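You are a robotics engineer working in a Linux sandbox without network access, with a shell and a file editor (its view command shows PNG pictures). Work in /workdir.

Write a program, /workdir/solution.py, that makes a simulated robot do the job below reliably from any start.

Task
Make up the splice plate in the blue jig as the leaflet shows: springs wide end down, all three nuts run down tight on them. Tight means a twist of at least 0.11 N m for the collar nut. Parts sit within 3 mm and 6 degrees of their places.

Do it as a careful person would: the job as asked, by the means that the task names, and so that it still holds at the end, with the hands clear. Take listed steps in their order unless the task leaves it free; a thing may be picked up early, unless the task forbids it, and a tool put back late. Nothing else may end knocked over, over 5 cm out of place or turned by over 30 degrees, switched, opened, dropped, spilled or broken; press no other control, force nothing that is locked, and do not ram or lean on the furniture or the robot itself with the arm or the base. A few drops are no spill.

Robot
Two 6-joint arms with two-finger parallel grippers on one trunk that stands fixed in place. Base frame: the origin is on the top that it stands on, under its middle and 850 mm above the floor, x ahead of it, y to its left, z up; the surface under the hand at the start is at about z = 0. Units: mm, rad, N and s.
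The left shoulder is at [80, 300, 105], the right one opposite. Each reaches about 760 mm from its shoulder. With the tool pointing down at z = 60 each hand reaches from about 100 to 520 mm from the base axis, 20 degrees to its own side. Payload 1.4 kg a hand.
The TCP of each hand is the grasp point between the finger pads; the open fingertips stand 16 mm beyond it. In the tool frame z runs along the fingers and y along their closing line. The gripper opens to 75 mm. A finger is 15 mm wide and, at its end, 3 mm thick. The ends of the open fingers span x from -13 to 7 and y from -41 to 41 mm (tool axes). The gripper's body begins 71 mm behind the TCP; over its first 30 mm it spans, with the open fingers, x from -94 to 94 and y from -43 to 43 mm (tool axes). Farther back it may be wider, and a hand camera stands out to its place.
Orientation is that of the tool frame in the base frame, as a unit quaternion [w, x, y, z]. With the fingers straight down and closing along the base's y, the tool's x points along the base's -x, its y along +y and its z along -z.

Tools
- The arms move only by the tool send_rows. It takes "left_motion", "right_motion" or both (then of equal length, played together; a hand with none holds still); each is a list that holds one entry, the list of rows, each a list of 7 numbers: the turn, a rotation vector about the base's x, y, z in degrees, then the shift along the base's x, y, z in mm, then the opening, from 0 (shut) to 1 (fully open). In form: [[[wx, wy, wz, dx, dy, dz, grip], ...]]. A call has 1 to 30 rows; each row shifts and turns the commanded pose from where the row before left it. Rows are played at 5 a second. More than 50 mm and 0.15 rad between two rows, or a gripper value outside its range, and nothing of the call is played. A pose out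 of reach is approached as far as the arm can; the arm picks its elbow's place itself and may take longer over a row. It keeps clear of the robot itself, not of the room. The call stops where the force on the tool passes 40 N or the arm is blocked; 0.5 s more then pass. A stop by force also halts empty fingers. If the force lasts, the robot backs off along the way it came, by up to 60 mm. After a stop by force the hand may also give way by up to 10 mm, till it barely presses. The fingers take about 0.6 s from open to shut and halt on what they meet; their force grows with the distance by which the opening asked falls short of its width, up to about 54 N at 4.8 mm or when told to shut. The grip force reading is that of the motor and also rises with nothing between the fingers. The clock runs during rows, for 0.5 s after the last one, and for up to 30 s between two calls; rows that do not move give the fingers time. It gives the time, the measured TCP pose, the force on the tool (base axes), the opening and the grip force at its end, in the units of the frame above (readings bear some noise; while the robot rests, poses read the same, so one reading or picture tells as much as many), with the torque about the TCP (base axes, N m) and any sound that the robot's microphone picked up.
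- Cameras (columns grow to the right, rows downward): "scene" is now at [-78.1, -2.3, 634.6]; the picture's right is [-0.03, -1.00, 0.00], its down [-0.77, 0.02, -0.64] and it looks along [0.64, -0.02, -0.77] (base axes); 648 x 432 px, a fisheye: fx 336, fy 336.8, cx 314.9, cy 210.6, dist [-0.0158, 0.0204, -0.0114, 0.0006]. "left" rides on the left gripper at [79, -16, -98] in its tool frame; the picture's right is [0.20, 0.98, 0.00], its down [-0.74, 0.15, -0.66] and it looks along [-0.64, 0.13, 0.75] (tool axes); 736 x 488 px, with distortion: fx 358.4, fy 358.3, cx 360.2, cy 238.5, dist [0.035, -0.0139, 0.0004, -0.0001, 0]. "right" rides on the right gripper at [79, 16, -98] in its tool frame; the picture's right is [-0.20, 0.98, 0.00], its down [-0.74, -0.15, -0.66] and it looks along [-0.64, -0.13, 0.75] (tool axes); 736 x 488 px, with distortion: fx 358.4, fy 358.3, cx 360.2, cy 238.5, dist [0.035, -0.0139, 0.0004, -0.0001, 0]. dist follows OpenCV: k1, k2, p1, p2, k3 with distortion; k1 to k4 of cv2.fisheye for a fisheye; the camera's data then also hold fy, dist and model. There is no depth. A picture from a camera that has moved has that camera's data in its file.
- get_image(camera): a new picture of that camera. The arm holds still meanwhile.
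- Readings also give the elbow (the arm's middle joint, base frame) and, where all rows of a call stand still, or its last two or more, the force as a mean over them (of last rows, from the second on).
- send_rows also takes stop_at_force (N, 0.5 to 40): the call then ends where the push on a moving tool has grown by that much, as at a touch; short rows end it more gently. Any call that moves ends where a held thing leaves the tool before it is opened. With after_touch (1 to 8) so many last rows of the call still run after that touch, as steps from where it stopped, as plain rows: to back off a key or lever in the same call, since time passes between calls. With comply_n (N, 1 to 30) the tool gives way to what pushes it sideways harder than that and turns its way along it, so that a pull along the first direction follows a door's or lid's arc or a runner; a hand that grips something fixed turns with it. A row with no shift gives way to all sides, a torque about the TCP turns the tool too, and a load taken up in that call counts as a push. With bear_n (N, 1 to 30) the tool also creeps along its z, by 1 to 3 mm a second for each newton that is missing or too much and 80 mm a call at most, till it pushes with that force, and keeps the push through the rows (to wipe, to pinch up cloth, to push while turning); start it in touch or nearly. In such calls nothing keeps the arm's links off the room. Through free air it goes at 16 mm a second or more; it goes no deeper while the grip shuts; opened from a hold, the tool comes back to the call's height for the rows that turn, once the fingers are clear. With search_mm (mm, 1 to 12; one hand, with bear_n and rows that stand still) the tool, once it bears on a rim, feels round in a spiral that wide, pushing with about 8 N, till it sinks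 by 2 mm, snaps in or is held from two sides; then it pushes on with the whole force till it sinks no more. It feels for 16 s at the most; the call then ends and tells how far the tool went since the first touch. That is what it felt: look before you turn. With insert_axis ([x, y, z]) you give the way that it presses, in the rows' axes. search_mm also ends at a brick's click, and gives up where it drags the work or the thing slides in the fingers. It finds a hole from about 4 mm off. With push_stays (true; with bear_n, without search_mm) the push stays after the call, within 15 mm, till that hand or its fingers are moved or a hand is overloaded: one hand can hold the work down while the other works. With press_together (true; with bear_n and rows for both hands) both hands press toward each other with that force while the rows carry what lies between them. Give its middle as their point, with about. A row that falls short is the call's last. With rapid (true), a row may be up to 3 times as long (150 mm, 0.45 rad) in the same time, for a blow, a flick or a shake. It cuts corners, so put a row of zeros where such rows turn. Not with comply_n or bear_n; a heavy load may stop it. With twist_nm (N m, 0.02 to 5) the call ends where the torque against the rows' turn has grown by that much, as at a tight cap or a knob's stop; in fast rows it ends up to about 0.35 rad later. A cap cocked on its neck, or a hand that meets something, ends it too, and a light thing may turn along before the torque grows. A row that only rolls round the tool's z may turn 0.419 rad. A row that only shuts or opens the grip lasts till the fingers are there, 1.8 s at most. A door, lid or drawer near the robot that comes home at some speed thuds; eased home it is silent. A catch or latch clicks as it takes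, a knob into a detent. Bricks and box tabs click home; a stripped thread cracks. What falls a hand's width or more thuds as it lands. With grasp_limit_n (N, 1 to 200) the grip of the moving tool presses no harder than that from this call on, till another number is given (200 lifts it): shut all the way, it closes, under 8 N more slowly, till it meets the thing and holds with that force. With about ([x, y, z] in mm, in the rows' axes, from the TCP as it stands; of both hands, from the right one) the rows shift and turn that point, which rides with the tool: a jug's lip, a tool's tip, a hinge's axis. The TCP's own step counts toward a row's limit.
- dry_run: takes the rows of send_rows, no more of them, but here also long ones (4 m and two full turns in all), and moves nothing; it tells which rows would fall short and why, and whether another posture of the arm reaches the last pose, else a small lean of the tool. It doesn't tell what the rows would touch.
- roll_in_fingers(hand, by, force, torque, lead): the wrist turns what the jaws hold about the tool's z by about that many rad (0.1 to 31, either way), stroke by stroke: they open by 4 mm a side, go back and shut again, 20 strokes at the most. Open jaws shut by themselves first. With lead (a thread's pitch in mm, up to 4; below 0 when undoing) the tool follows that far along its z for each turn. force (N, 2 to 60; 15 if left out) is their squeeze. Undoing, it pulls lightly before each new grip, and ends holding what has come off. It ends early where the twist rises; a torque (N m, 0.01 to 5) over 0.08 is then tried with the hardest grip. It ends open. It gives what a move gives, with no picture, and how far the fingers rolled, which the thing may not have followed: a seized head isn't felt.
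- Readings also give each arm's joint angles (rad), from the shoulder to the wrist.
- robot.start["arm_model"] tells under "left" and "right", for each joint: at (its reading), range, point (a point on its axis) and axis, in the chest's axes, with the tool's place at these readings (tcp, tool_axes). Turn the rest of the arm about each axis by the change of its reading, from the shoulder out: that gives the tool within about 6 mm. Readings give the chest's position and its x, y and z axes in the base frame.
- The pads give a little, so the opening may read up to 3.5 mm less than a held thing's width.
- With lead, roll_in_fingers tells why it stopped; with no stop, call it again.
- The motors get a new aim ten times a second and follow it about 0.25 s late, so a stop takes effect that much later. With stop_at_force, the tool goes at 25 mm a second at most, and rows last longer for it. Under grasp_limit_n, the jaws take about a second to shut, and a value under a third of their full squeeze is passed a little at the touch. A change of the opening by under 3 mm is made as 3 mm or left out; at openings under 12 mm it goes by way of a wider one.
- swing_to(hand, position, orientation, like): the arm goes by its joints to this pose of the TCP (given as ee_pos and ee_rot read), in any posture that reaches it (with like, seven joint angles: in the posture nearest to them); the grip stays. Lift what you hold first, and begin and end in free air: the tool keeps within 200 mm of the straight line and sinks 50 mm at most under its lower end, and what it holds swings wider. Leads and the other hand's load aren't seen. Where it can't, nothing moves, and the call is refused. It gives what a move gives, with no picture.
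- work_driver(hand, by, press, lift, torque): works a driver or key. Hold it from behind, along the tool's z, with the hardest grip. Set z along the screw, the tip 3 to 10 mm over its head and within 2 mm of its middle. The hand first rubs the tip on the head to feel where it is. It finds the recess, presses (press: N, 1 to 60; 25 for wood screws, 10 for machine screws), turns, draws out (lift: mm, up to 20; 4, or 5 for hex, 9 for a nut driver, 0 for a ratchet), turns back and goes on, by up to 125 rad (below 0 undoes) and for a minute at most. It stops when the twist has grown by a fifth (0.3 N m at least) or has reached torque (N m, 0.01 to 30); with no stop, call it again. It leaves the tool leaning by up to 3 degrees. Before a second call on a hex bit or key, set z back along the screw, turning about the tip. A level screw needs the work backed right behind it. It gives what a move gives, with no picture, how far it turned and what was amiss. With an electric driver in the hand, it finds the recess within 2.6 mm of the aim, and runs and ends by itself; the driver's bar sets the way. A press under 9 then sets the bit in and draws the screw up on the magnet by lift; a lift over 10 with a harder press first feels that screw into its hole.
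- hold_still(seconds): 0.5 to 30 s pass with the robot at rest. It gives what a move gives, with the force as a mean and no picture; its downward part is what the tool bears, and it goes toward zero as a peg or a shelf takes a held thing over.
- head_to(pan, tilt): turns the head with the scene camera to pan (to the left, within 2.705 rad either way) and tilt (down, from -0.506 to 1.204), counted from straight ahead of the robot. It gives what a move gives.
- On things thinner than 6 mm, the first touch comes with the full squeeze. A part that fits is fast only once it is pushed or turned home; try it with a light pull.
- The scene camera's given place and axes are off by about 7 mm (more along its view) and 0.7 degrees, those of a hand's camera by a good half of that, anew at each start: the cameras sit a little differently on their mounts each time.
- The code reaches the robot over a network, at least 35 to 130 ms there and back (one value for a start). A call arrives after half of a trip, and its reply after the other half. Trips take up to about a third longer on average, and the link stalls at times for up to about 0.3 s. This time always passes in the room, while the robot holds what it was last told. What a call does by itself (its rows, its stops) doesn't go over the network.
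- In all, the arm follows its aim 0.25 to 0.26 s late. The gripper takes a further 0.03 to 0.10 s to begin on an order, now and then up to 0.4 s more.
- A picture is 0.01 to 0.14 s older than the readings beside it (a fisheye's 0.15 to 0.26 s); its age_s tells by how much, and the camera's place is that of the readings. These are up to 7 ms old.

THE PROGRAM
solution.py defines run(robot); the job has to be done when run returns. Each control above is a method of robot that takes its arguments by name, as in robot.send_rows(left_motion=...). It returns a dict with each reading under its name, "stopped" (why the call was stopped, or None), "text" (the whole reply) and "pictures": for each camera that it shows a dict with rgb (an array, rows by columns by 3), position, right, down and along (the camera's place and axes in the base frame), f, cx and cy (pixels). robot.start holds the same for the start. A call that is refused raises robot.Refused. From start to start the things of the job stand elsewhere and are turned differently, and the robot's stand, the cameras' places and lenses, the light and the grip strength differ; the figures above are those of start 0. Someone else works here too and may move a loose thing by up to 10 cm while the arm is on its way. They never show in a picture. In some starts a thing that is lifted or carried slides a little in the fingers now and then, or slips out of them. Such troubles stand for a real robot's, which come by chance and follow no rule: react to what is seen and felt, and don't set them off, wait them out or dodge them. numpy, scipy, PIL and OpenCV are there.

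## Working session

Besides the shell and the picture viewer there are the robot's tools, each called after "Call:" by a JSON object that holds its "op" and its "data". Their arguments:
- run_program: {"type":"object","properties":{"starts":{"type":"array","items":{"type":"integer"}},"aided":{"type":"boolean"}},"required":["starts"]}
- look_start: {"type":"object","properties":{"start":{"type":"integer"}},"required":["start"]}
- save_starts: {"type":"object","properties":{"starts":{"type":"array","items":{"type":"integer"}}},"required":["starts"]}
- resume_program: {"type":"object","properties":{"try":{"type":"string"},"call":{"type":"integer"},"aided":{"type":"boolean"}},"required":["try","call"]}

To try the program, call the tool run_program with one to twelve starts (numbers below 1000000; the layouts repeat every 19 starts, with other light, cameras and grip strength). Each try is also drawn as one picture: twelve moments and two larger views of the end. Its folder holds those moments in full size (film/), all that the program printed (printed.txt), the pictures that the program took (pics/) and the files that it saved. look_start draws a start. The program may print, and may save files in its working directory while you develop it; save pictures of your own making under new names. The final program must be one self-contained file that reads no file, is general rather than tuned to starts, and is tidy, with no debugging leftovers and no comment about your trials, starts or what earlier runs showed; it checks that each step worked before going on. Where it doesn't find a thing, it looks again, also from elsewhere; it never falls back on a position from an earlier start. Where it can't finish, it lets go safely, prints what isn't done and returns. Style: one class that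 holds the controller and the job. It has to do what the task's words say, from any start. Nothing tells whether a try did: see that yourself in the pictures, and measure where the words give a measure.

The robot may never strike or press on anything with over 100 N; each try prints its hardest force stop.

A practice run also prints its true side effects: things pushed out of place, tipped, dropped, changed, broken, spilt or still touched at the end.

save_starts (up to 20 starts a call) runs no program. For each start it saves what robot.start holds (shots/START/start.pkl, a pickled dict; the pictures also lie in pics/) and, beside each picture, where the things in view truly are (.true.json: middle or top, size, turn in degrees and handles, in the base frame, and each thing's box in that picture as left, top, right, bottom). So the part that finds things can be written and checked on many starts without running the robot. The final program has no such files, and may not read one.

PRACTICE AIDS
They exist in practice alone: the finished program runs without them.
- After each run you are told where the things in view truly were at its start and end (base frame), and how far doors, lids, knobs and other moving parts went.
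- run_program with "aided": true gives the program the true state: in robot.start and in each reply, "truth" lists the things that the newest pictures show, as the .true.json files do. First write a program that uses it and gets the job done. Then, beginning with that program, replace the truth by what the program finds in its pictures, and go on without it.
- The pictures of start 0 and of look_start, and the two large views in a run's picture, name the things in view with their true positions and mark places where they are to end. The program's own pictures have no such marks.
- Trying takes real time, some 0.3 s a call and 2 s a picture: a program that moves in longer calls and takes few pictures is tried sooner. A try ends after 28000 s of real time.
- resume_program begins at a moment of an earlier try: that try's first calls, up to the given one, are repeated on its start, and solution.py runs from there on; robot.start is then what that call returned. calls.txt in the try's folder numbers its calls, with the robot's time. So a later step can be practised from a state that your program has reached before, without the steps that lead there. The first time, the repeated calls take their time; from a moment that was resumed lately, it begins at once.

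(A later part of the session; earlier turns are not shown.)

```bash
cd /workdir; wc -l src/*.py; ls dev; ls runs | tail -30
```

```text
    82 src/10_geometry.py
   192 src/20_shapes.py
   187 src/25_parts.py
   246 src/30_vision.py
   163 src/35_recognise.py
    72 src/40_arm.py
   134 src/50_job.py
    91 src/55_motion.py
   222 src/60_plan.py
   157 src/65_moves.py
   106 src/70_measure.py
   179 src/75_handle.py
    67 src/80_nuts.py
   115 src/85_job.py
  2013 total
base0.py
bias.py
bias2.py
build.sh
busy.py
cal0.pkl
calib0.py
calib1.py
calib2.py
calib3.py
calib4.py
ck.py
dbg.py
det.py
det2.py
det3.py
det4.py
devjob.py
e1.py
e2.py
e3.py
e4.py
e5.py
e6.py
e7.py
fing.py
fing2.py
fing3.py
grain1.py
grain2.py
lg.sh
lib.py
mc.py
mont.py
mv.py
nutlog.sh
plantest.py
plot.py
raw.py
rec.py
scan2.py
show.py
slides.py
spr2.py
spring.py
src_014
sub.py
surv.py
t.py
table.py
tr.py
truth19.pkl
tune.py
vis0.py
wtune.py
zoom.py
009_start8
010_start0
010_start14
011_start0
011_start12
011_start14
011_start9
012_start14
012_start16
012_start9
013_start19
013_start20
013_start24
013_start27
013_start30
013_start32
013_start35
013_start37
014_start38
014_start39
014_start40
014_start41
014_start43
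014_start44
014_start46
014_start49
014_start51
014_start54
014_start55
014_start56
```

```bash
cd /workdir; cat src/10_geometry.py src/20_shapes.py src/25_parts.py
```

```text
"""Make up the splice plate in the blue jig: bolts, plate, washers, springs, nuts.

Everything is planned in the jig's frame: the origin lies on the bench under the middle pocket,
x points to the leaflet, y along the jig and z up. Lengths are in mm, angles in degrees unless
they are joint angles, and poses are 4 x 4 matrices. The arms' readings are several mm and degrees
off, so a joint-space correction is learned from the hand cameras' views of the jig and the board,
and every part is measured by fitting its outline to a close picture before it is gripped or set in.
"""
from contextlib import suppress
from functools import lru_cache, partial
from itertools import groupby, product
from types import SimpleNamespace

import cv2
import numpy as np
from scipy.spatial.transform import Rotation

EX, EY, EZ = np.eye(3)


# ------------------------------------------------------------------------------------- geometry

def turn(axis, degrees):
    """The rotation matrix for a turn about a unit axis."""
    return Rotation.from_rotvec(np.multiply(axis, degrees), degrees=True).as_matrix()


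def pose_of(position=(0, 0, 0), rotation=np.eye(3)):
    pose = np.eye(4)
    pose[:3, :3], pose[:3, 3] = rotation, position
    return pose


def inverse(pose):
    return pose_of(-pose[:3, 3] @ pose[:3, :3], pose[:3, :3].T)


def apply(pose, points):
    return np.asarray(points, float) @ pose[:3, :3].T + pose[:3, 3]


def shifted(pose, shift):
    return pose_of(pose[:3, 3] + shift, pose[:3, :3])


def backed(pose, distance):
    """A tool pose drawn back along its fingers."""
    return shifted(pose, -distance * pose[:3, 2])


def nudged(pose, step):
    """The pose after a step: a shift and a rotation vector about the pose's own origin."""
    return pose_of(pose[:3, 3] + step[:3], turn(step[3:], 1) @ pose[:3, :3])


def step_between(start, end):
    rotation = Rotation.from_matrix(end[:3, :3] @ start[:3, :3].T)
    return np.r_[end[:3, 3] - start[:3, 3], rotation.as_rotvec(degrees=True)]


def unit(vectors):
    return vectors / np.maximum(np.linalg.norm(vectors, axis=-1, keepdims=True), 1e-9)


def lean_of(pose):
    """How far the pose's z axis is from straight up."""
    return np.degrees(np.arccos(np.clip(pose[2, 2], -1, 1)))


def bearing(vector):
    return np.degrees(np.arctan2(vector[1], vector[0]))


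def wrapped(degrees, period=360):
    return (degrees + period / 2) % period - period / 2


def gap(first, second):
    """The level distance between two poses."""
    return np.linalg.norm(first[:2, 3] - second[:2, 3])


# --------------------------------------------------------------------------------------- shapes
# An edge list has a row for each point on an edge: its place and the edge's direction there.
# A solid is a function that tells how far points lie outside a body (below zero inside it).

def polyline(corners, spacing, closed=False):
    corners = np.array(corners, float)
    rows = []
    for start, end in zip(corners, np.roll(corners, -1, 0) if closed else corners[1:]):
        count = max(1, round(np.linalg.norm(end - start) / spacing))
        along = (np.arange(count)[:, None] + 0.5) / count
        rows.append(np.c_[start + along * (end - start), np.tile(unit(end - start), (count, 1))])
    return np.vstack(rows)


def rectangle(x, y, half_x, half_y, z, spacing):
    """A level rectangle, anticlockwise seen from above."""
    return polyline([(x + i * half_x, y + j * half_y, z) for i, j in ((-1, -1), (1, -1), (1, 1), (-1, 1))],
                    spacing, closed=True)


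def circle(radius, z, count):
    angle = np.arange(count) * 2 * np.pi / count
    cos, sin, zero = np.cos(angle), np.sin(angle), np.zeros(count)
    return np.c_[radius * cos, radius * sin, zero + z, -sin, cos, zero]


def flanks(radius, bottom, top, eye, spacing=2.0):
    """The two lines that bound an upright cylinder as seen from the eye."""
    angles = np.arctan2(eye[1], eye[0]) + np.array([-1, 1]) * np.arccos(min(1, radius / (np.hypot(*eye[:2]) + 1e-6)))
    return np.vstack([polyline([(radius * np.cos(angle), radius * np.sin(angle), z) for z in (bottom, top)], spacing)
                      for angle in angles])


def placed(pose, edges):
    return np.c_[apply(pose, edges[:, :3]), edges[:, 3:] @ pose[:3, :3].T]


def box(points, half_x, half_y, bottom, top, x=0.0, y=0.0):
    return np.maximum(np.maximum(np.abs(points[..., 0] - x) - half_x, np.abs(points[..., 1] - y) - half_y),
                      np.maximum(bottom - points[..., 2], points[..., 2] - top))


def tube(points, outer, inner, bottom, top):
    radius = np.hypot(points[..., 0], points[..., 1])
    return np.maximum(np.maximum(radius - outer, inner - radius),
                      np.maximum(bottom - points[..., 2], points[..., 2] - top))


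def unhidden(edges, eye, solid, depth):
    """The edges whose line of sight to the eye does not pass through a solid within depth."""
    path = edges[:, None, :3] + np.geomspace(0.8, depth, 22)[:, None] * unit(eye - edges[:, :3])[:, None]
    return edges[solid(path).min(1) > -0.25]


# The fixtures.

BOARD_TOP, JIG_TOP, FRAME_TOP, POCKET_FLOOR, PITCH = 12.0, 27.8, 36.0, 26.0, 100.0
BOLT_TOP, PLATE_SEAT = POCKET_FLOOR + 52, 37.0
BOARD_X, BOARD_Y = (-100.0, 290.0), 425.0
POCKETS = (PITCH, 0.0, -PITCH)
STRIP_TOP, BLOCK_TOP, BATTEN_TOP = 18.0, 21.0, 24.0
GROUND_HEIGHTS = (0.0, BOARD_TOP, STRIP_TOP, BLOCK_TOP, POCKET_FLOOR + 1, BATTEN_TOP + 6, FRAME_TOP, PLATE_SEAT + 6)
# The wooden blocks, battens and strips that are fixed to the board: x, y, half sizes and top.
RESTS = ([(0, y, 24, 10, BLOCK_TOP) for y in (-255, -320, -385)] + [(0, y, 34, 6, BATTEN_TOP) for y in (233, 353)]
         + [(x, 320, 3, 90, STRIP_TOP) for x in (90.5, 109.5)])
# The fixtures' rounded edges show this far below their tops.
BEVEL = 1.2
LEAFLET_FOOT, LEAFLET_BACK, LEAFLET_SIDE, LEAFLET_TOP, LEAFLET_SLOPE = 96.0, 290.0, 210.0, 277.0, 0.506


def leaflet_solid(points):
    x, y, z = np.moveaxis(points, -1, 0)
    front = (LEAFLET_FOOT + LEAFLET_SLOPE * (z - BOARD_TOP) - x) / np.hypot(1, LEAFLET_SLOPE)
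    return np.maximum(np.maximum(np.abs(y) - LEAFLET_SIDE, z - LEAFLET_TOP), np.maximum(x - LEAFLET_BACK, front))


def jig_solid(points):
    frames = [np.maximum(box(points, 20, 30, 0, FRAME_TOP, y=y), -box(points, 7, 18, POCKET_FLOOR, 99, y=y))
              for y in POCKETS]
    return np.min([box(points, 35.4, 135, 0, POCKET_FLOOR + 1), *frames], 0)


def board_solid(points):
    return np.minimum(points[..., 2], box(points, np.ptp(BOARD_X) / 2, BOARD_Y, -99, BOARD_TOP, np.mean(BOARD_X)))


def about_board(points):
    """The space over and round the board in which loose parts are looked for."""
    return box(points, np.ptp(BOARD_X) / 2 + 50, BOARD_Y + 90, -999, 999, np.mean(BOARD_X) - 28)


def clutter_solid(points):
    """The rest of the bench, where tools and spare parts lie; beside the leaflet it begins farther out."""
    free = np.minimum(about_board(points), box(points, 108, 615, -999, 999, 203))
    return np.maximum(-free, points[..., 2] - 105)


def rests_solid(points):
    return np.min([box(points, half_x, half_y, 0, top, x, y) for x, y, half_x, half_y, top in RESTS], 0)


def fixtures_solid(points):
    return np.min([board_solid(points), rests_solid(points), jig_solid(points)], 0)


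def board_edges():
    edges = rectangle(np.mean(BOARD_X), 0, np.ptp(BOARD_X) / 2, BOARD_Y, BOARD_TOP - BEVEL, 7)
    return edges[(edges[:, 0] < BOARD_X[1] - 1) | (np.abs(edges[:, 1]) > LEAFLET_SIDE + 40)]


def blue_edges(eye):
    """The borders of the jig's blue as seen from the eye, with the blue to their left."""
    rim = rectangle(0, 0, 35.7, 135, JIG_TOP, 5)
    rim[(np.cross(rim[:, 3:], EZ) * (eye - rim[:, :3])).sum(1) > 0, 2] = BOARD_TOP
    frames = np.vstack([rectangle(0, y, 20.2, 30, FRAME_TOP, 4) for y in POCKETS])
    frames[:, 3:] *= -1
    return placed(pose_of(-EZ * BEVEL), np.vstack([rim, frames]))


def jig_edges():
    edges = [rectangle(0, 0, 35.4, 135, JIG_TOP, 5), rectangle(0, 0, 36, 135, BOARD_TOP, 6)]
    edges += [rectangle(0, y, *size) for y in POCKETS
              for size in ((20.2, 30, FRAME_TOP, 3), (7.95, 18.9, FRAME_TOP, 3), (20, 30, JIG_TOP, 6))]
    return placed(pose_of(-EZ * BEVEL), np.vstack(edges))


def fixture_edges():
    """All that the board and the jig show by themselves."""
    edges = [board_edges(), jig_edges()] + [rectangle(*rest[:4], z, 4) for rest in RESTS for z in (BOARD_TOP, rest[4])]
    edges += [rectangle(0, y, 6.4, 17.4, z, 3) for y in POCKETS for z in (POCKET_FLOOR, FRAME_TOP - 4)]
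    edges += [placed(pose_of((x, y + aside, 0)), circle(3, FRAME_TOP, 8))
              for x, y, aside in product((-14.5, 14.5), POCKETS, (-24, 24))]
    return np.vstack(edges)


# The hand, in the tool frame.

FINGER_Z = np.array([-60.0, -48.0, -30.0, -11.0, 0.0, 15.0, 16.0])
FINGER_OUTER = np.array([24.0, 23.5, 16.1, 8.1, 5.95, 3.3, 3.1])
FINGER_INNER = 3.9 * (16 - FINGER_Z) / 68 - 0.4
FINGER_FAR = np.array([-70.0, -62.0, -46.5, -29.9, -20.3, -4.1, -3.0])
FINGER_NEAR, FINGER_TIP, FULL_OPENING = 7.0, 17.5, 75.0


def finger_edges(opening):
    """The edges of both fingers that their own camera sees."""
    edges, tip = [], FINGER_Z[-1]
    for side in (-1, 1):
        inner, outer = side * (opening / 2 + FINGER_INNER), side * (opening / 2 + FINGER_OUTER)
        near = np.full(len(FINGER_Z), FINGER_NEAR)
        edges += [polyline(np.c_[near, outer, FINGER_Z][1:6], 2.5),
                  polyline(np.c_[near, inner, FINGER_Z][[1, 5]], 3),
                  polyline(np.c_[FINGER_FAR, inner, FINGER_Z][[3, 4, 6]], 2.5),
                  polyline([(FINGER_FAR[-1], inner[-1], tip), (FINGER_NEAR - 2, inner[-1], tip)], 1.5),
                  polyline([(FINGER_NEAR, inner[-1], tip), (FINGER_NEAR, outer[-1], tip)], 1.5)]
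    return np.vstack(edges)


def finger_corners(opening, side):
    """One finger's four long edges, each as a row of points."""
    return np.array([np.c_[x, side * (opening / 2 + y), FINGER_Z]
                     for x in (np.full(len(FINGER_Z), FINGER_NEAR), FINGER_FAR) for y in (FINGER_INNER, FINGER_OUTER)])


def finger_solid(points, opening):
    x, y, z = np.moveaxis(points, -1, 0)
    far, inner, outer = (np.interp(z, FINGER_Z, line) for line in (FINGER_FAR, FINGER_INNER, FINGER_OUTER))
    side = np.abs(y) - opening / 2
    return np.max([z - FINGER_Z[-1], x - FINGER_NEAR, far - x, inner - side, side - outer], 0)


def hand_solid(points, opening):
    return np.min([finger_solid(points, opening), box(points, 52, 43, -200, -64, -42),
                   box(points, 26, 38, -125, -73, 70), box(points, 52, opening / 2 + 26, -80, -58, -42)], 0)


@lru_cache(None)
def hand_points(opening):
    """Points on the fingers, the gripper's body and its camera, to keep them off things."""
    def block(*ranges):
        return np.stack(np.meshgrid(*[np.linspace(*limits) for limits in ranges]), -1).reshape(-1, 3)

    fingers = []
    for z in (FINGER_TIP, 9, 0, -11, -22, -34, -46, -60):
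        far, inner, outer = (np.interp(z, FINGER_Z, line) for line in (FINGER_FAR, FINGER_INNER, FINGER_OUTER))
        across = block((far, FINGER_NEAR, 2 + int((FINGER_NEAR - far) / 13)), (inner, outer, 2), (z, z, 1))
        fingers += [(across + [0, opening / 2, 0]) * [1, side, 1] for side in (-1, 1)]
    return np.vstack(fingers + [block((-94, 10, 7), (-43, 43, 6), (-100, -62, 2)),
                                block((45, 96, 4), (-38, 38, 5), (-125, -73, 2)),
                                block((-78, -8, 2), (-35, 35, 2), (-200, -135, 3))])


# The parts. Each has its origin in the middle of its underside and its z axis upward when it is set in.

def bolt_solid(points):
    return np.minimum(box(points, 16, 5.8, 0, 9.5), tube(points, np.minimum(5.8, 56 - points[..., 2]), -9, 0, 52))


def bolt_edges(eye):
    arc = np.radians(np.linspace(180, 90, 5))
    half = np.vstack([np.c_[6 * np.cos(arc) - 11, 6 * np.sin(arc)], (17, 6)])
    edges = [polyline(np.c_[np.vstack([half, -half]), np.full(12, z)], 2, closed=True) for z in (0, 9.5)]
    edges += [polyline([(*corner, 0), (*corner, 9.5)], 2) for corner in (half[-1], -half[-1])]
    brim = circle(5.9, 49.9, 16)
    brim = brim[brim[:, :2] @ unit(eye - EZ * 50)[:2] < 2]
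    return np.vstack(edges + [flanks(5.9, 13, 50, eye), brim, circle(4.6, 52, 16)])


def plate_solid(points):
    holes = np.min([box(points, 9.2, 6.55, -9, 15, x) for x in POCKETS], 0)
    return np.maximum(box(points, 125, 24, 0, 6), -holes)


def plate_edges(_eye):
    return np.vstack([rectangle(0, 0, 125.2, 24.35, z, 4) for z in (0, 6)]
                     + [rectangle(x, 0, 9.2, 6.55, z, 2) for x in POCKETS for z in (0, 6)])


def washer_solid(points):
    return tube(points, np.interp(points[..., 2], [2.1, 3.1], [18, 17]), 8.4, 0, 2.4)


def washer_edges(_eye):
    return np.vstack([circle(18, 0, 44), circle(18, 2.5, 44), circle(17.3, 3.5, 44), circle(8.4, 0, 28),
                      circle(8.4, 2.6, 28)])


def spring_solid(points):
    return tube(points, 16 - 0.18 * points[..., 2], 13.6 - 0.18 * points[..., 2], 0, 22)


def spring_edges(eye):
    """Those borders of the coil's wire that stand out against the background."""
    turns = np.linspace(0, 4.78, 330)
    radius, z = np.interp(turns, [0, 4.78], [14.85, 10.45]), np.interp(turns, [0.72, 4.06], [1.1, 21.2])
    wire = np.c_[radius * np.cos(2 * np.pi * turns), radius * np.sin(2 * np.pi * turns), z]
    rays, along = unit(wire - eye), unit(wire[2::2] - wire[:-2:2])
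    aside = unit(np.cross(along, rays[1:-1:2]))
    points, along, aside = np.tile(wire[1:-1:2], (2, 1)), np.tile(along, (2, 1)), np.vstack([aside, -aside])
    nearest = np.minimum((unit(points + 1.8 * aside - eye) @ rays.T).max(1), 1)
    free = np.sqrt(2 - 2 * nearest) * np.linalg.norm(points - eye, axis=1) > 1.6
    return np.c_[points + aside, along][free]


def nut_solid(points):
    z = points[..., 2]
    flats = np.abs(points[..., :2] @ [[0, 0.866, 0.866], [1, 0.5, -0.5]]).max(-1) - 9
    bore = np.interp(z, [0, 1, 11.7, 13], [6.2, 5, 5, 6.2])
    return np.minimum(tube(points, np.interp(z, [1, 4.2], [13, 9]), bore, 0, 4.2),
                      np.maximum(flats, tube(points, 22 - np.maximum(z, 11.6), bore, 0, 13)))


def nut_edges(_eye):
    rim = circle(1, 0, 12)[:, :2] * np.tile([10.4, 9.0], 6)[:, None]
    edges = [polyline(np.c_[rim, np.tile(z, 6)], 2, closed=True) for z in ((3.6, 4.2), (11.6, 12.75))]
    edges += [polyline([(*corner, 3.6), (*corner, 11.6)], 2.5) for corner in rim[::2]]
    return np.vstack(edges + [circle(13, 0, 36), circle(13, 1.1, 36), circle(5.05, 11.7, 20), circle(5.05, 1.3, 20)])


def attitudes(*families):
    """The ways a part may lie, from (tilt, step between the tilt's directions, turns about its own axis)."""
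    return [[turn(EZ, direction) @ turn(EX, tilt) @ turn(EZ, own) for direction in range(0, 360, step) for own in turns]
            for tilt, step, turns in families]


def hold(width, step, level, bite, depth, cost=0.0, leans=range(-45, 46, 5)):
    """A way to grip a part across this width, every step degrees round it and at these leans to its axis.

    The level of the part lies a bite behind the fingertips, which go at most depth below that level.
    """
    return SimpleNamespace(width=width, step=step, level=level, bite=bite, depth=depth, cost=cost, leans=leans)


# Each kind of part:
# - looks the same after a turn of repeat degrees, and is squeezed with that many N;
# - lies in one of its attitudes (the first is upright), or propped on something;
# - enters its place at the height mouth, twisted to and fro by twist if it sticks, and rests at seat;
# - is set in with the width of its first hold, and with the tool leaning by most_lean at most;
# - is set right if it then lies more than slack beside its place;
# - comes to stand when let go at one of the tilts rights_from, and lies on its side at the tilt side.

BOLT = SimpleNamespace(
    name='bolt', count=3, solid=bolt_solid, edges=bolt_edges, height=52, repeat=180, squeeze=50,
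    attitudes=attitudes((0, 360, range(0, 180, 12)), (90, 12, [0]), (104, 15, [90])),
    propped=attitudes((72, 20, [0]), (108, 20, [0]), (22, 30, [90])),
    mouth=FRAME_TOP, twist=4, seat=POCKET_FLOOR, most_lean=0, slack=1.7, rights_from=[0], side=90,
    holds=[hold(11.5, 15, 27, 8, 10, 0, range(-100, 101, 5)),
           hold(11.5, 15, 41, 6, 20, 4, [*range(-135, -5, 5), *range(10, 151, 5)])])
PLATE = SimpleNamespace(
    name='plate', count=1, solid=plate_solid, edges=plate_edges, height=6, repeat=180, squeeze=200, attitudes=[],
    mouth=BOLT_TOP, twist=0.7, seat=PLATE_SEAT, most_lean=30, slack=1.8, rights_from=[],
    holds=[hold(48, 180, 3, 6, 8), hold(48, 180, 3, 2.7, 2.7, 6)])
WASHER = SimpleNamespace(
    name='washer', count=3, solid=washer_solid, edges=washer_edges, height=3, repeat=15, squeeze=20,
    attitudes=attitudes((0, 360, [0])), propped=attitudes((22, 40, [0])),
    mouth=BOLT_TOP, twist=0, seat=PLATE_SEAT + 6, most_lean=25, slack=2.4, rights_from=[0], side=None,
    holds=[hold(36, 15, 1.5, 4, 6), hold(36, 15, 1.5, 1.2, 1.2, 6)])
SPRING = SimpleNamespace(
    name='spring', count=3, solid=spring_solid, edges=spring_edges, height=22, repeat=15, squeeze=15,
    attitudes=attitudes((0, 45, [0]), (102, 20, [0, 180]), (180, 60, [0])), propped=attitudes((30, 30, [0, 120, 240])),
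    mouth=BOLT_TOP, twist=0, seat=PLATE_SEAT + 9, most_lean=25, slack=2.1,
    rights_from=[0, 15, -15, 30, -30], side=102, holds=[hold(30, 15, 8, 5, 5.5, 0, range(-175, 181, 5))])
NUT = SimpleNamespace(
    name='nut', count=3, solid=nut_solid, edges=nut_edges, height=13, repeat=60, squeeze=25,
    attitudes=attitudes((0, 360, [0, 15, 30, 45]), (180, 360, [0, 20, 40]), (110, 15, [0])),
    propped=attitudes((37, 30, [0, 30]), (145, 40, [0])),
    mouth=BOLT_TOP, twist=0, seat=BOLT_TOP - 0.5, most_lean=0, rights_from=[0, 20, -20, 40, -40], side=110,
    holds=[hold(19, 60, 8.5, 3.5, 3.8), hold(20, 15, 8.5, 3.5, 3.8, 7),
           hold(26, 30, 0.5, 3.5, 7, 0, [*range(-175, -55, 5), *range(60, 181, 5)])])
PLATE_UNDERSIDE = np.array(list(product(range(-120, 121, 4), range(-20, 21, 5), [0])))
STEPS = (BOLT, PLATE, WASHER, SPRING, NUT)
NOTHING = SimpleNamespace(kind=None, match=0.0)
TRACE, FAINT, FAIR, SURE = 0.26, 0.33, 0.45, 0.55
THREAD_LEAD, NUT_DOWN, TIGHT = 1.75, SPRING.seat + SPRING.height, 0.18


@lru_cache(None)
def outermost(edges_of):
    """The points on a part's edges as seen from two sides."""
    return np.vstack([edges_of(EX * 999)[:, :3], edges_of(EY * 999)[:, :3]])


@lru_cache(None)
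def skin(edges_of):
    """A sparse set of points on a part."""
    points = outermost(edges_of)
    return points[np.unique(np.round(points / 5), axis=0, return_index=True)[1]]


def points_on(thing):
    return apply(thing.pose, skin(thing.kind.edges))


def without(things, one):
    return [thing for thing in things if thing is not one]


def middle(kind, pose):
    return apply(pose, EZ * kind.height / 2)


def clash(thing, other):
    """Whether two things that were seen cannot both be there."""
    if PLATE in (thing.kind, other.kind):
        return thing.kind is other.kind
    return np.linalg.norm(middle(thing.kind, thing.pose) - middle(other.kind, other.pose)) < 21


def on_jig(thing):
    return jig_solid(np.r_[middle(thing.kind, thing.pose)[:2], BOARD_TOP]) < 0


def entry_height(kind):
    """The height of a part's underside below which its pocket or bolt holds it."""
    return max(kind.mouth - 4, kind.seat + 4.5)


def has_entered(thing, place):
    x, y, z = thing.pose[:3, 3]
    return lean_of(thing.pose) < 6 and np.hypot(x, y - place) < 7 and z < entry_height(thing.kind)


def sits(thing, place, leeway):
    """Whether a part other than a nut is home."""
    x, y, z = thing.pose[:3, 3]
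    return (thing.kind is not NUT and has_entered(thing, place) and z < thing.kind.seat + 3
            and np.hypot(x, y - place) < thing.kind.slack + leeway)


def promising(thing):
    """Whether a thing that was seen is worth going on with, rather than looking for another."""
    return thing.failures < 3 or thing.match > SURE


def lowest(kind, pose):
    """The height of a part's lowest point."""
    return apply(pose, outermost(kind.edges))[:, 2].min()
```

```bash
cd /workdir; cat src/30_vision.py src/35_recognise.py
```

```text
# --------------------------------------------------------------------------------------- vision

EDGE_WEIGHT, SIZE_DOUBT = 0.5, 0.013
# The weights of a match for a part that does not stand upright.
FALLEN, PROPPED = 0.95, 0.92


def make_view(picture, pose):
    """A picture with its camera's pose and the maps that outlines are matched against."""
    rgb = np.asarray(picture['rgb'], np.float32)
    log = np.log(cv2.GaussianBlur(rgb, (0, 0), 0.7) + 25)
    gx, gy = cv2.Sobel(log, -1, 1, 0, scale=1 / 8), cv2.Sobel(log, -1, 0, 1, scale=1 / 8)
    energy = (gx * gx + gy * gy).sum(2)
    floor = max(0.02, 3 * np.sqrt(np.median(energy)))
    grain = np.dstack([(gx * gx - gy * gy).sum(2), 2 * (gx * gy).sum(2)]) / (energy + floor ** 2)[..., None]
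    return SimpleNamespace(
        pose=pose, log=log, floor=floor, grain=grain, soft_grain=cv2.GaussianBlur(grain, (0, 0), 1.0),
        focal=np.array([picture['f'], picture.get('fy', picture['f'])]),
        centre=np.array([picture['cx'], picture['cy']]),
        dist=np.array(picture.get('dist', np.zeros(5)), float),
        fisheye=picture.get('model') == 'fisheye', clear=np.ones(log.shape[:2], np.uint8))


def camera_pose(picture):
    axes = np.array([picture['right'], picture['down'], picture['along']], float).T
    return pose_of(picture['position'], Rotation.from_matrix(axes).as_matrix())


def project(view, points):
    """The pixels of points; those far outside the field of view land outside the picture."""
    local = apply(inverse(view.pose), points)
    x, y = (local[..., i] / np.maximum(local[..., 2], 1.0) for i in (0, 1))
    r2 = x * x + y * y
    if view.fisheye:
        radius = np.sqrt(r2) + 1e-9
        angle = np.arctan(radius)
        gain = angle * np.polyval(np.r_[view.dist[3::-1], 1], angle ** 2) / radius
        return np.stack([x * gain, y * gain], -1) * view.focal + view.centre
    k1, k2, p1, p2, k3 = view.dist
    x, y, r2 = np.clip(x, -5, 5), np.clip(y, -5, 5), np.minimum(r2, 2.5)
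    gain = 1 + r2 * (k1 + r2 * (k2 + r2 * k3))
    return np.stack([x * gain + 2 * p1 * x * y + p2 * (r2 + 2 * x * x),
                     y * gain + p1 * (r2 + 2 * y * y) + 2 * p2 * x * y], -1) * view.focal + view.centre


def back_project(view, pixel, height):
    """The point at this height that a hand camera sees at a pixel."""
    matrix = np.array([[view.focal[0], 0, view.centre[0]], [0, view.focal[1], view.centre[1]], EZ])
    ideal = cv2.undistortPoints(np.array([[pixel]], float), matrix, view.dist).ravel()
    ray = view.pose[:3, :3] @ np.r_[ideal, 1]
    return view.pose[:3, 3] + ray * (height - view.pose[2, 3]) / min(ray[2], -1e-3)


def sample(image, pixels):
    """The image's values at a two-dimensional array of pixels; zero outside the image."""
    return cv2.remap(image, pixels.astype(np.float32), None, cv2.INTER_LINEAR)


def in_sight(view, pixels):
    column, row = np.round(pixels).astype(int).T
    height, width = view.clear.shape
    inside = (column > 3) & (column < width - 4) & (row > 3) & (row < height - 4)
    inside[inside] = view.clear[row[inside], column[inside]] > 0
    return inside


def blueness(view):
    return np.clip((view.log[..., 2] - np.maximum(view.log[..., 0], view.log[..., 1]) - 0.08) / 0.25, 0, 1)


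def greenness(view):
    red, green, blue = np.moveaxis(view.log, -1, 0)
    return np.clip(np.minimum(green - red - 0.05, green - blue + 0.03) / 0.12, 0, 1)


def steeliness(view):
    warmth = np.clip((view.log[..., 0] - view.log[..., 2] - 0.25) / 0.2, 0, 1)
    return (1 - np.max([greenness(view), blueness(view), warmth], 0)) * view.clear


def trace(view, edges):
    """The edge points in sight, with their pixels and the edges' normals in the picture."""
    pixels = project(view, edges[:, :3])
    seen = in_sight(view, pixels)
    edges, pixels = edges[seen], pixels[seen]
    along = unit(project(view, edges[:, :3] + 0.5 * edges[:, 3:]) - pixels)
    return edges, pixels, np.c_[-along[:, 1], along[:, 0]]


def grain_match(grain, pixels, normals):
    """For each row of pixels, how well the picture's edges run across the normals (-1 to 1)."""
    values = sample(grain, pixels)
    return values[..., 0] * (normals[:, 0] ** 2 - normals[:, 1] ** 2) + values[..., 1] * 2 * normals.prod(1)


def support(view, edges):
    """How well the edges in sight match the picture: in the mean, and in their worst direction."""
    shown, pixels, normals = trace(view, edges)
    if len(shown) < 8:
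        return 0.0, 0.0
    match = grain_match(view.grain, pixels[None], normals)[0]
    weights = (circle(1, 0, 16)[:8, :2] @ normals.T) ** 4
    return np.array([match.mean(), (weights @ match / (weights.sum(1) + 1)).min()]) * min(1, 0.3 + len(shown) / len(edges))


def find_edges(view, edges, reach, shade=None):
    """Seeks the picture's edge across each edge point, within reach pixels.

    With a shade map the edge must be a step of that map, down toward the right of its direction.
    Returns the points, the distances to the edges found and their gradients by the points' places.
    """
    edges, pixels, normals = trace(view, edges)
    if len(edges) == 0:
        return np.zeros((0, 3)), np.zeros(0), np.zeros((0, 3))
    points = edges[:, :3]
    gradient = np.stack([((project(view, points + 0.2 * axis) - pixels) * normals).sum(1) / 0.2
                         for axis in np.eye(3)], -1)
    offsets = np.arange(-reach - 1.0, reach + 1.1, 0.5 if reach < 6 else 1.0)
    across = pixels[:, None] + offsets[:, None] * normals[:, None]
    image = view.log if shade is None else shade[..., None]
    ahead, aside = 0.8 * normals[:, None], normals[:, None, ::-1] * [1.1, -1.1]
    rise = sum(sample(image, across + k * aside + ahead) - sample(image, across + k * aside - ahead)
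               for k in (-1, 0, 1)) / 4.8
    if shade is None:
        strength, least = np.linalg.norm(rise, axis=2), view.floor
    else:
        strength, least = -np.sign((np.cross(edges[:, 3:], EZ) * gradient).sum(1))[:, None] * rise, 0.08
    before, peak, after = strength[:, :-2], strength[:, 1:-1], strength[:, 2:]
    merit = (np.minimum(peak, 3 * least) * ((peak > before) & (peak >= after) & (peak > least))
             * np.exp(-0.5 * (offsets[1:-1] / (0.7 * reach)) ** 2))
    rows = np.flatnonzero(merit.max(1) > 0)
    best = merit[rows].argmax(1)
    a, b, c = before[rows, best], peak[rows, best], after[rows, best]
    distance = offsets[best + 1] + 0.5 * (offsets[1] - offsets[0]) * (a - c) / (a - 2 * b + c)
    return points[rows], distance, gradient[rows]


def solve_step(found, origin, stiffness, offset, scale):
    """The robust step about origin that brings points onto their edges, and its information.

    The prior has this stiffness (inverse covariance) and lies at minus offset.
    """
    points, distance, gradient = (np.concatenate(column) for column in zip(*found))
    jacobian = np.c_[gradient, np.radians(np.cross(points - origin, gradient))]
    step = np.zeros(6)
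    for _ in range(5):
        weight = EDGE_WEIGHT / max(scale, 1) ** 2 / (1 + ((distance - jacobian @ step) / scale) ** 2) ** 2
        information = jacobian.T * weight @ jacobian
        step = np.linalg.solve(information + stiffness, jacobian.T * weight @ distance - stiffness @ offset)
    return step, information


def fit_pose(views, edges_of, pose, prior, stiffness, reaches=(4, 3, 2, 2)):
    """Refines a pose so that edges_of(view, pose) lies on the pictures' edges."""
    for reach in reaches:
        found = [find_edges(view, edges_of(view, pose), reach) for view in views]
        step, _ = solve_step(found, pose[:3, 3], stiffness, step_between(prior, pose), reach / 2.5)
        pose = nudged(pose, step)
    return pose


def spread(*sigmas, axes=np.eye(3)):
    """The stiffness of a prior with these standard deviations of shift and turn along the axes."""
    frame = np.kron(np.eye(2), axes)
    return frame @ np.diag(1 / np.square(sigmas)) @ frame.T


def best_shifts(view, edges, shifts, grain, count=1):
    """The shifts of a set of edges that match the picture best, each with its match."""
    shown, pixels, normals = trace(view, edges)
    if len(shown) < max(8, 0.3 * len(edges)):
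        return []
    middle = shown[:, :3].mean(0)
    flow = np.stack([project(view, shown[:, :3] + axis) - pixels for axis in np.eye(3)])
    far = project(view, middle + shifts) - project(view, middle)
    near = shifts @ (project(view, middle + np.eye(3)) - project(view, middle))
    moved = pixels + np.tensordot(shifts, flow, 1) + (far - near)[:, None]
    match = grain_match(grain, moved, normals).mean(1)
    best = []
    for _ in range(count):
        index = match.argmax()
        best.append((match[index], shifts[index]))
        match[np.linalg.norm(shifts - shifts[index], axis=1) < 3] = -1
    return best


def shift_grid(radius, step, axes=(EX, EY)):
    line = np.arange(-radius, radius + 1e-6, step) if radius else np.zeros(1)
    grid = np.stack(np.meshgrid(*[line] * len(axes)), -1).reshape(-1, len(axes))
    return grid[np.linalg.norm(grid, axis=1) <= radius + step / 2] @ np.array(axes)


def part_edges(view, kind, pose, screen=None):
    """The edges of a part at this pose that the view's camera can see."""
    eye = apply(inverse(pose), view.pose[:3, 3])
    edges = kind.edges(eye)
    if kind is not SPRING:
        edges = unhidden(edges, eye, kind.solid, 45)
    edges = placed(pose, edges)
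    return edges if screen is None else unhidden(edges, view.pose[:3, 3], screen, 70)


def mean_over(image, region):
    return cv2.filter2D(image, -1, region / region.sum())


def plan_search(view, shades, corners, height, yaws, match_of):
    """The best match and the pose of a flat pattern in maps of a picture, laid out as seen from above."""
    cell = 3.0
    xs, ys = (np.arange(low, high, cell) for low, high in zip(*corners))
    pixels = project(view, np.stack(np.meshgrid(xs, ys, [height], indexing='ij'), -1)[:, :, 0])
    maps, line = [sample(shade, pixels) for shade in shades], np.arange(-55, 56) * cell
    patch = np.stack(np.meshgrid(line, line, [0], indexing='ij'), -1)[:, :, 0]
    best = (0.0, np.eye(4))
    for yaw in yaws:
        match = match_of(patch @ turn(EZ, yaw), *maps)
        row, column = np.unravel_index(match.argmax(), match.shape)
        if match[row, column] > best[0]:
            best = (match[row, column], pose_of((xs[row], ys[column], 0), turn(EZ, yaw)))
    return best


def jig_in(view):
    """How well a picture from afar shows the jig (1 at best), and its frame within the robot's."""
    def match_of(points, blue, green):
        outside = box(points, 36, 135, -99, 99)
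        frames = np.min([box(points, 20, 30, -99, 99, y=y) for y in POCKETS], 0) < 0
        ring = (outside > 3) & (outside < 18)
        return ((mean_over(blue, (outside < 0) & ~frames) - mean_over(blue, ring) - mean_over(blue, frames) / 2)
                * np.sqrt(np.clip(mean_over(green, ring), 0, 1)))

    return plan_search(view, (blueness(view), greenness(view)), ((0, -900), (800, 900)), JIG_TOP - 4,
                       range(-45, 46, 3), match_of)


def plate_in(view, height):
    """How well a picture shows a long steel slab at this height, and its pose."""
    def match_of(points, steel):
        outside = box(points, 125, 24, -99, 99)
        return mean_over(steel, outside < 0) - mean_over(steel, (outside > 3) & (outside < 15))

    match, pose = plan_search(view, [steeliness(view)], ((-200, -560), (290, 560)), height + PLATE.height,
                              range(0, 180, 3), match_of)
    return match, shifted(pose, EZ * height)


def busy_spots(view):
    """Points about the board where the picture has strong edges in all directions, the busiest first."""
    strong = np.clip((np.linalg.norm(view.grain, axis=2) - 0.45) / 0.3, 0, 1) * view.clear
    grain = view.grain * strong[..., None]
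    busy = (cv2.GaussianBlur(np.linalg.norm(grain, axis=2), (0, 0), 11)
            - np.linalg.norm(cv2.GaussianBlur(grain, (0, 0), 11), axis=2))
    peaks = np.argwhere((busy > 0.1) & (busy == cv2.dilate(busy, np.ones((31, 31)))))
    spots = [back_project(view, peak[::-1], 20.0) for peak in sorted(peaks, key=lambda peak: -busy[tuple(peak)])]
    eye = view.pose[:3, 3]
    return [spot for spot in spots if np.linalg.norm(spot - eye) < 350 and about_board(spot) < 0
            and spot[0] < BOARD_X[1] and leaflet_solid(np.linspace(spot, eye, 20)).min() > 0]


def well_seen(view, points):
    """Which of these points a picture shows from near by and with room round them."""
    eye = view.pose[:3, 3]
    framed = np.all([in_sight(view, project(view, points + shift)) for shift in [*shift_grid(25, 25), EZ * 45]], 0)
    unscreened = leaflet_solid(np.linspace(points, eye, 20)).min(0) > 0
    return framed & unscreened & (np.linalg.norm(points - eye, axis=1) < 300)


def hull_mask(view, things):
    """The part of a picture that these things take up."""
    mask = np.zeros_like(view.clear)
    for thing in things:
        cv2.fillConvexPoly(mask, cv2.convexHull(project(view, points_on(thing)).round().astype(np.int32)), 1)
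    return mask


def hushed(view, edges, things):
    """A view in which these known edges and things count for nothing."""
    edges, _, normals = trace(view, edges)
    ends = [project(view, edges[:, :3] + along * edges[:, 3:]).round().astype(int).tolist() for along in (-2, 2)]
    explained = cv2.dilate(hull_mask(view, things), np.ones((7, 7), np.uint8)).astype(np.float32)
    sectors = np.round(np.arctan2(normals[:, 1], normals[:, 0]) * 8 / np.pi) % 8
    for sector in np.unique(sectors):
        band = np.zeros_like(view.clear)
        for index in np.flatnonzero(sectors == sector):
            cv2.line(band, ends[0][index], ends[1][index], 1, 6)
        alike = unit(view.grain) @ [np.cos(sector * np.pi / 4), np.sin(sector * np.pi / 4)]
        explained = np.maximum(explained, band * np.clip((alike - 0.4) / 0.4, 0, 1))
    grain = (view.grain * (1 - explained[..., None])).astype(np.float32)
    return SimpleNamespace(**{**vars(view), 'grain': grain, 'soft_grain': cv2.GaussianBlur(grain, (0, 0), 1.0)})


def resting(view, kind, rotation, spot, height):
    """The pose of a part that lies at this height, with its middle where the camera sees the spot."""
    pose = pose_of((0, 0, 0), rotation)
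    pose[2, 3] = height - lowest(kind, pose)
    centre, ray = middle(kind, pose), spot - view.pose[:3, 3]
    return shifted(pose, spot + ray * (centre[2] - spot[2]) / ray[2] - centre)


def refined(view, kind, pose, sigmas, screen=None, axes=np.eye(3)):
    """A part fitted to the picture from a near pose, with how well it matches (1 at best)."""
    centre = pose_of(EZ * kind.height / 2)

    def edges_of(_view, centred):
        return part_edges(view, kind, centred @ inverse(centre), screen)

    prior, stiffness = pose @ centre, spread(*sigmas, axes=axes)
    pose = fit_pose([view], edges_of, prior, prior, stiffness)
    match = np.mean(support(view, edges_of(view, pose)))
    # A picture tells the distance only by the size, which blur falsifies: lean on the prior for it.
    ray = pose[:3, 3] - view.pose[:3, 3]
    pull = stiffness[:3, :3] @ ray
    pose = shifted(pose, ray * (pull @ (prior - pose)[:3, 3]) / (pull @ ray + 1 / SIZE_DOUBT ** 2))
    return SimpleNamespace(kind=kind, pose=pose @ inverse(centre), match=match, failures=0)


def matches(view, kind, poses, shifts, screen=None):
    """Each pose at the one of these shifts that suits the picture best, the best first."""
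    found = [(match, shifted(pose, shift)) for pose in poses
             for match, shift in best_shifts(view, part_edges(view, kind, pose, screen), shifts, view.soft_grain)]
    return [pose for _, pose in sorted(found, key=lambda item: -item[0])]


def best_of(things):
    return max(things, key=lambda thing: thing.match, default=NOTHING)


def best_fit(view, kind, poses, shifts, sigmas, screen=None, axes=np.eye(3)):
    """The best fit of a part near one of these poses, shifted by one of these shifts."""
    return best_of(refined(view, kind, pose, sigmas, screen, axes)
                   for pose in matches(view, kind, poses, shifts, screen)[:3])


def shown_share(view, thing, screen):
    """How much of a thing's outline is in the picture, and hidden neither by the hand nor by a screen."""
    shown = trace(view, part_edges(view, thing.kind, thing.pose, screen))[0]
    return len(shown) / len(part_edges(view, thing.kind, thing.pose))


def is_bare_board(view, thing):
    """Whether the picture shows mostly the green board where a thing should be."""
    return cv2.mean(greenness(view), hull_mask(view, [thing]))[0] > 0.62


def can_rest(kind, pose, height, ground):
    """Whether the ground has this height under a part, and leaves room for it."""
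    foot = np.r_[middle(kind, pose)[:2], height - 1]
    return ((ground(foot + shift_grid(6, 6)) < 0).any() and (ground(foot + shift_grid(9, 9) + EZ * 3) > 0).any()
            and ground(apply(pose, skin(kind.edges))).min() > -6.5)


def fits_on(view, kind, roughs, heights, ground, weight):
    """A part fitted from rough poses, set on each of the heights where it can rest; its match is weighted."""
    for rough, height in product(roughs, heights):
        pose = resting(view, kind, rough[:3, :3], middle(kind, rough), height)
        if can_rest(kind, pose, height, ground):
            tilt = 0.5 if lean_of(pose) % 180 == 0 else 8 if weight == PROPPED else 3
            thing = refined(view, kind, pose, (3, 3, tilt / 4 + 0.7, tilt, tilt, 15))
            thing.pose = resting(view, kind, thing.pose[:3, :3], middle(kind, thing.pose), height)
            thing.match, thing.weight, thing.rough, thing.height = thing.match * weight, weight, rough, height
            points = points_on(thing)
            propped = ground(points[points[:, 2] > height + 6]).min(initial=99) < 5.5
            if ground(points).min() > -6.5 and (propped or weight != PROPPED):
                yield thing


def polished(view, thing, ground):
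    """A fitted part after a finer search round it."""
    kind, owns = thing.kind, (0, 90, 180, 270) if thing.kind is SPRING else (0, 30) if thing.kind is NUT else [0]
    poses = [resting(view, kind, turn(EZ, yaw) @ thing.rough[:3, :3] @ turn(EZ, own), middle(kind, thing.pose),
                     thing.height) for yaw, own in product((-30, -15, -6, 0, 6, 15, 30), owns)]
    roughs = matches(view, kind, poses, shift_grid(6, 0.8))[:3]
    return best_of([thing, *fits_on(view, kind, roughs, [thing.height], ground, thing.weight)])


def recognise(view, spot, kinds, ground, reach=20):
    """The part of one of these kinds that lies at a spot in the picture, in whatever way."""
    around = spot * [1, 1, 0] + shift_grid(36, 9)
    uneven = any(np.ptp(np.sign(ground(around + EZ * (height + 2)))) for height in GROUND_HEIGHTS)
    families = ([(kind, kind.attitudes[0], 1.0) for kind in kinds]
                + [(kind, family, FALLEN) for kind in kinds for family in kind.attitudes[1:]]
                + [(kind, family, PROPPED) for kind in kinds for family in kind.propped if uneven])
    found = []
    for kind, rotations, weight in families:
        if weight == 1 or best_of(found).match < 0.72:
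            poses = [resting(view, kind, rotation, spot, BOARD_TOP) for rotation in rotations]
            roughs = matches(view, kind, poses, shift_grid(reach + kind.height / 2.5, 1.5))[:2]
            found.append(best_of(fits_on(view, kind, roughs, GROUND_HEIGHTS, ground, weight)))
    least = max(0.2, best_of(found).match - 0.2)
    found = sorted((thing for thing in found if thing.match > least), key=lambda thing: -thing.match)[:5]
    found = [polished(view, thing, ground) for thing in found if not is_bare_board(view, thing)]
    # Of fits that match about as well, the one that accounts for more of the picture's edges is right.
    strong = np.clip((np.linalg.norm(view.grain, axis=2) - 0.45) / 0.3, 0, 1) * view.clear
    covered = [strong[hull_mask(view, [thing]) > 0].sum() + 1 for thing in found]
    merits = [thing.match + 0.3 * cover / max(covered) for thing, cover in zip(found, covered)]
    return found[np.argmax(merits)] if found else NOTHING


def find_plate(view):
    """The plate where it lies level in a picture."""
    found = []
    for height in (BATTEN_TOP, STRIP_TOP, BOARD_TOP, FRAME_TOP):
        match, pose = plate_in(view, height)
        if match > 0.35:
            poses = [nudged(pose, np.r_[0, 0, 0, 0, 0, yaw]) for yaw in (-3, 0, 3)]
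            plate = best_fit(view, PLATE, poses, shift_grid(13, 1), (3, 3, 1, 0.7, 0.7, 15))
            if plate.kind and abs(fixtures_solid(apply(plate.pose, PLATE_UNDERSIDE)).min()) < 3:
                found.append(plate)
    return best_of(found)
```

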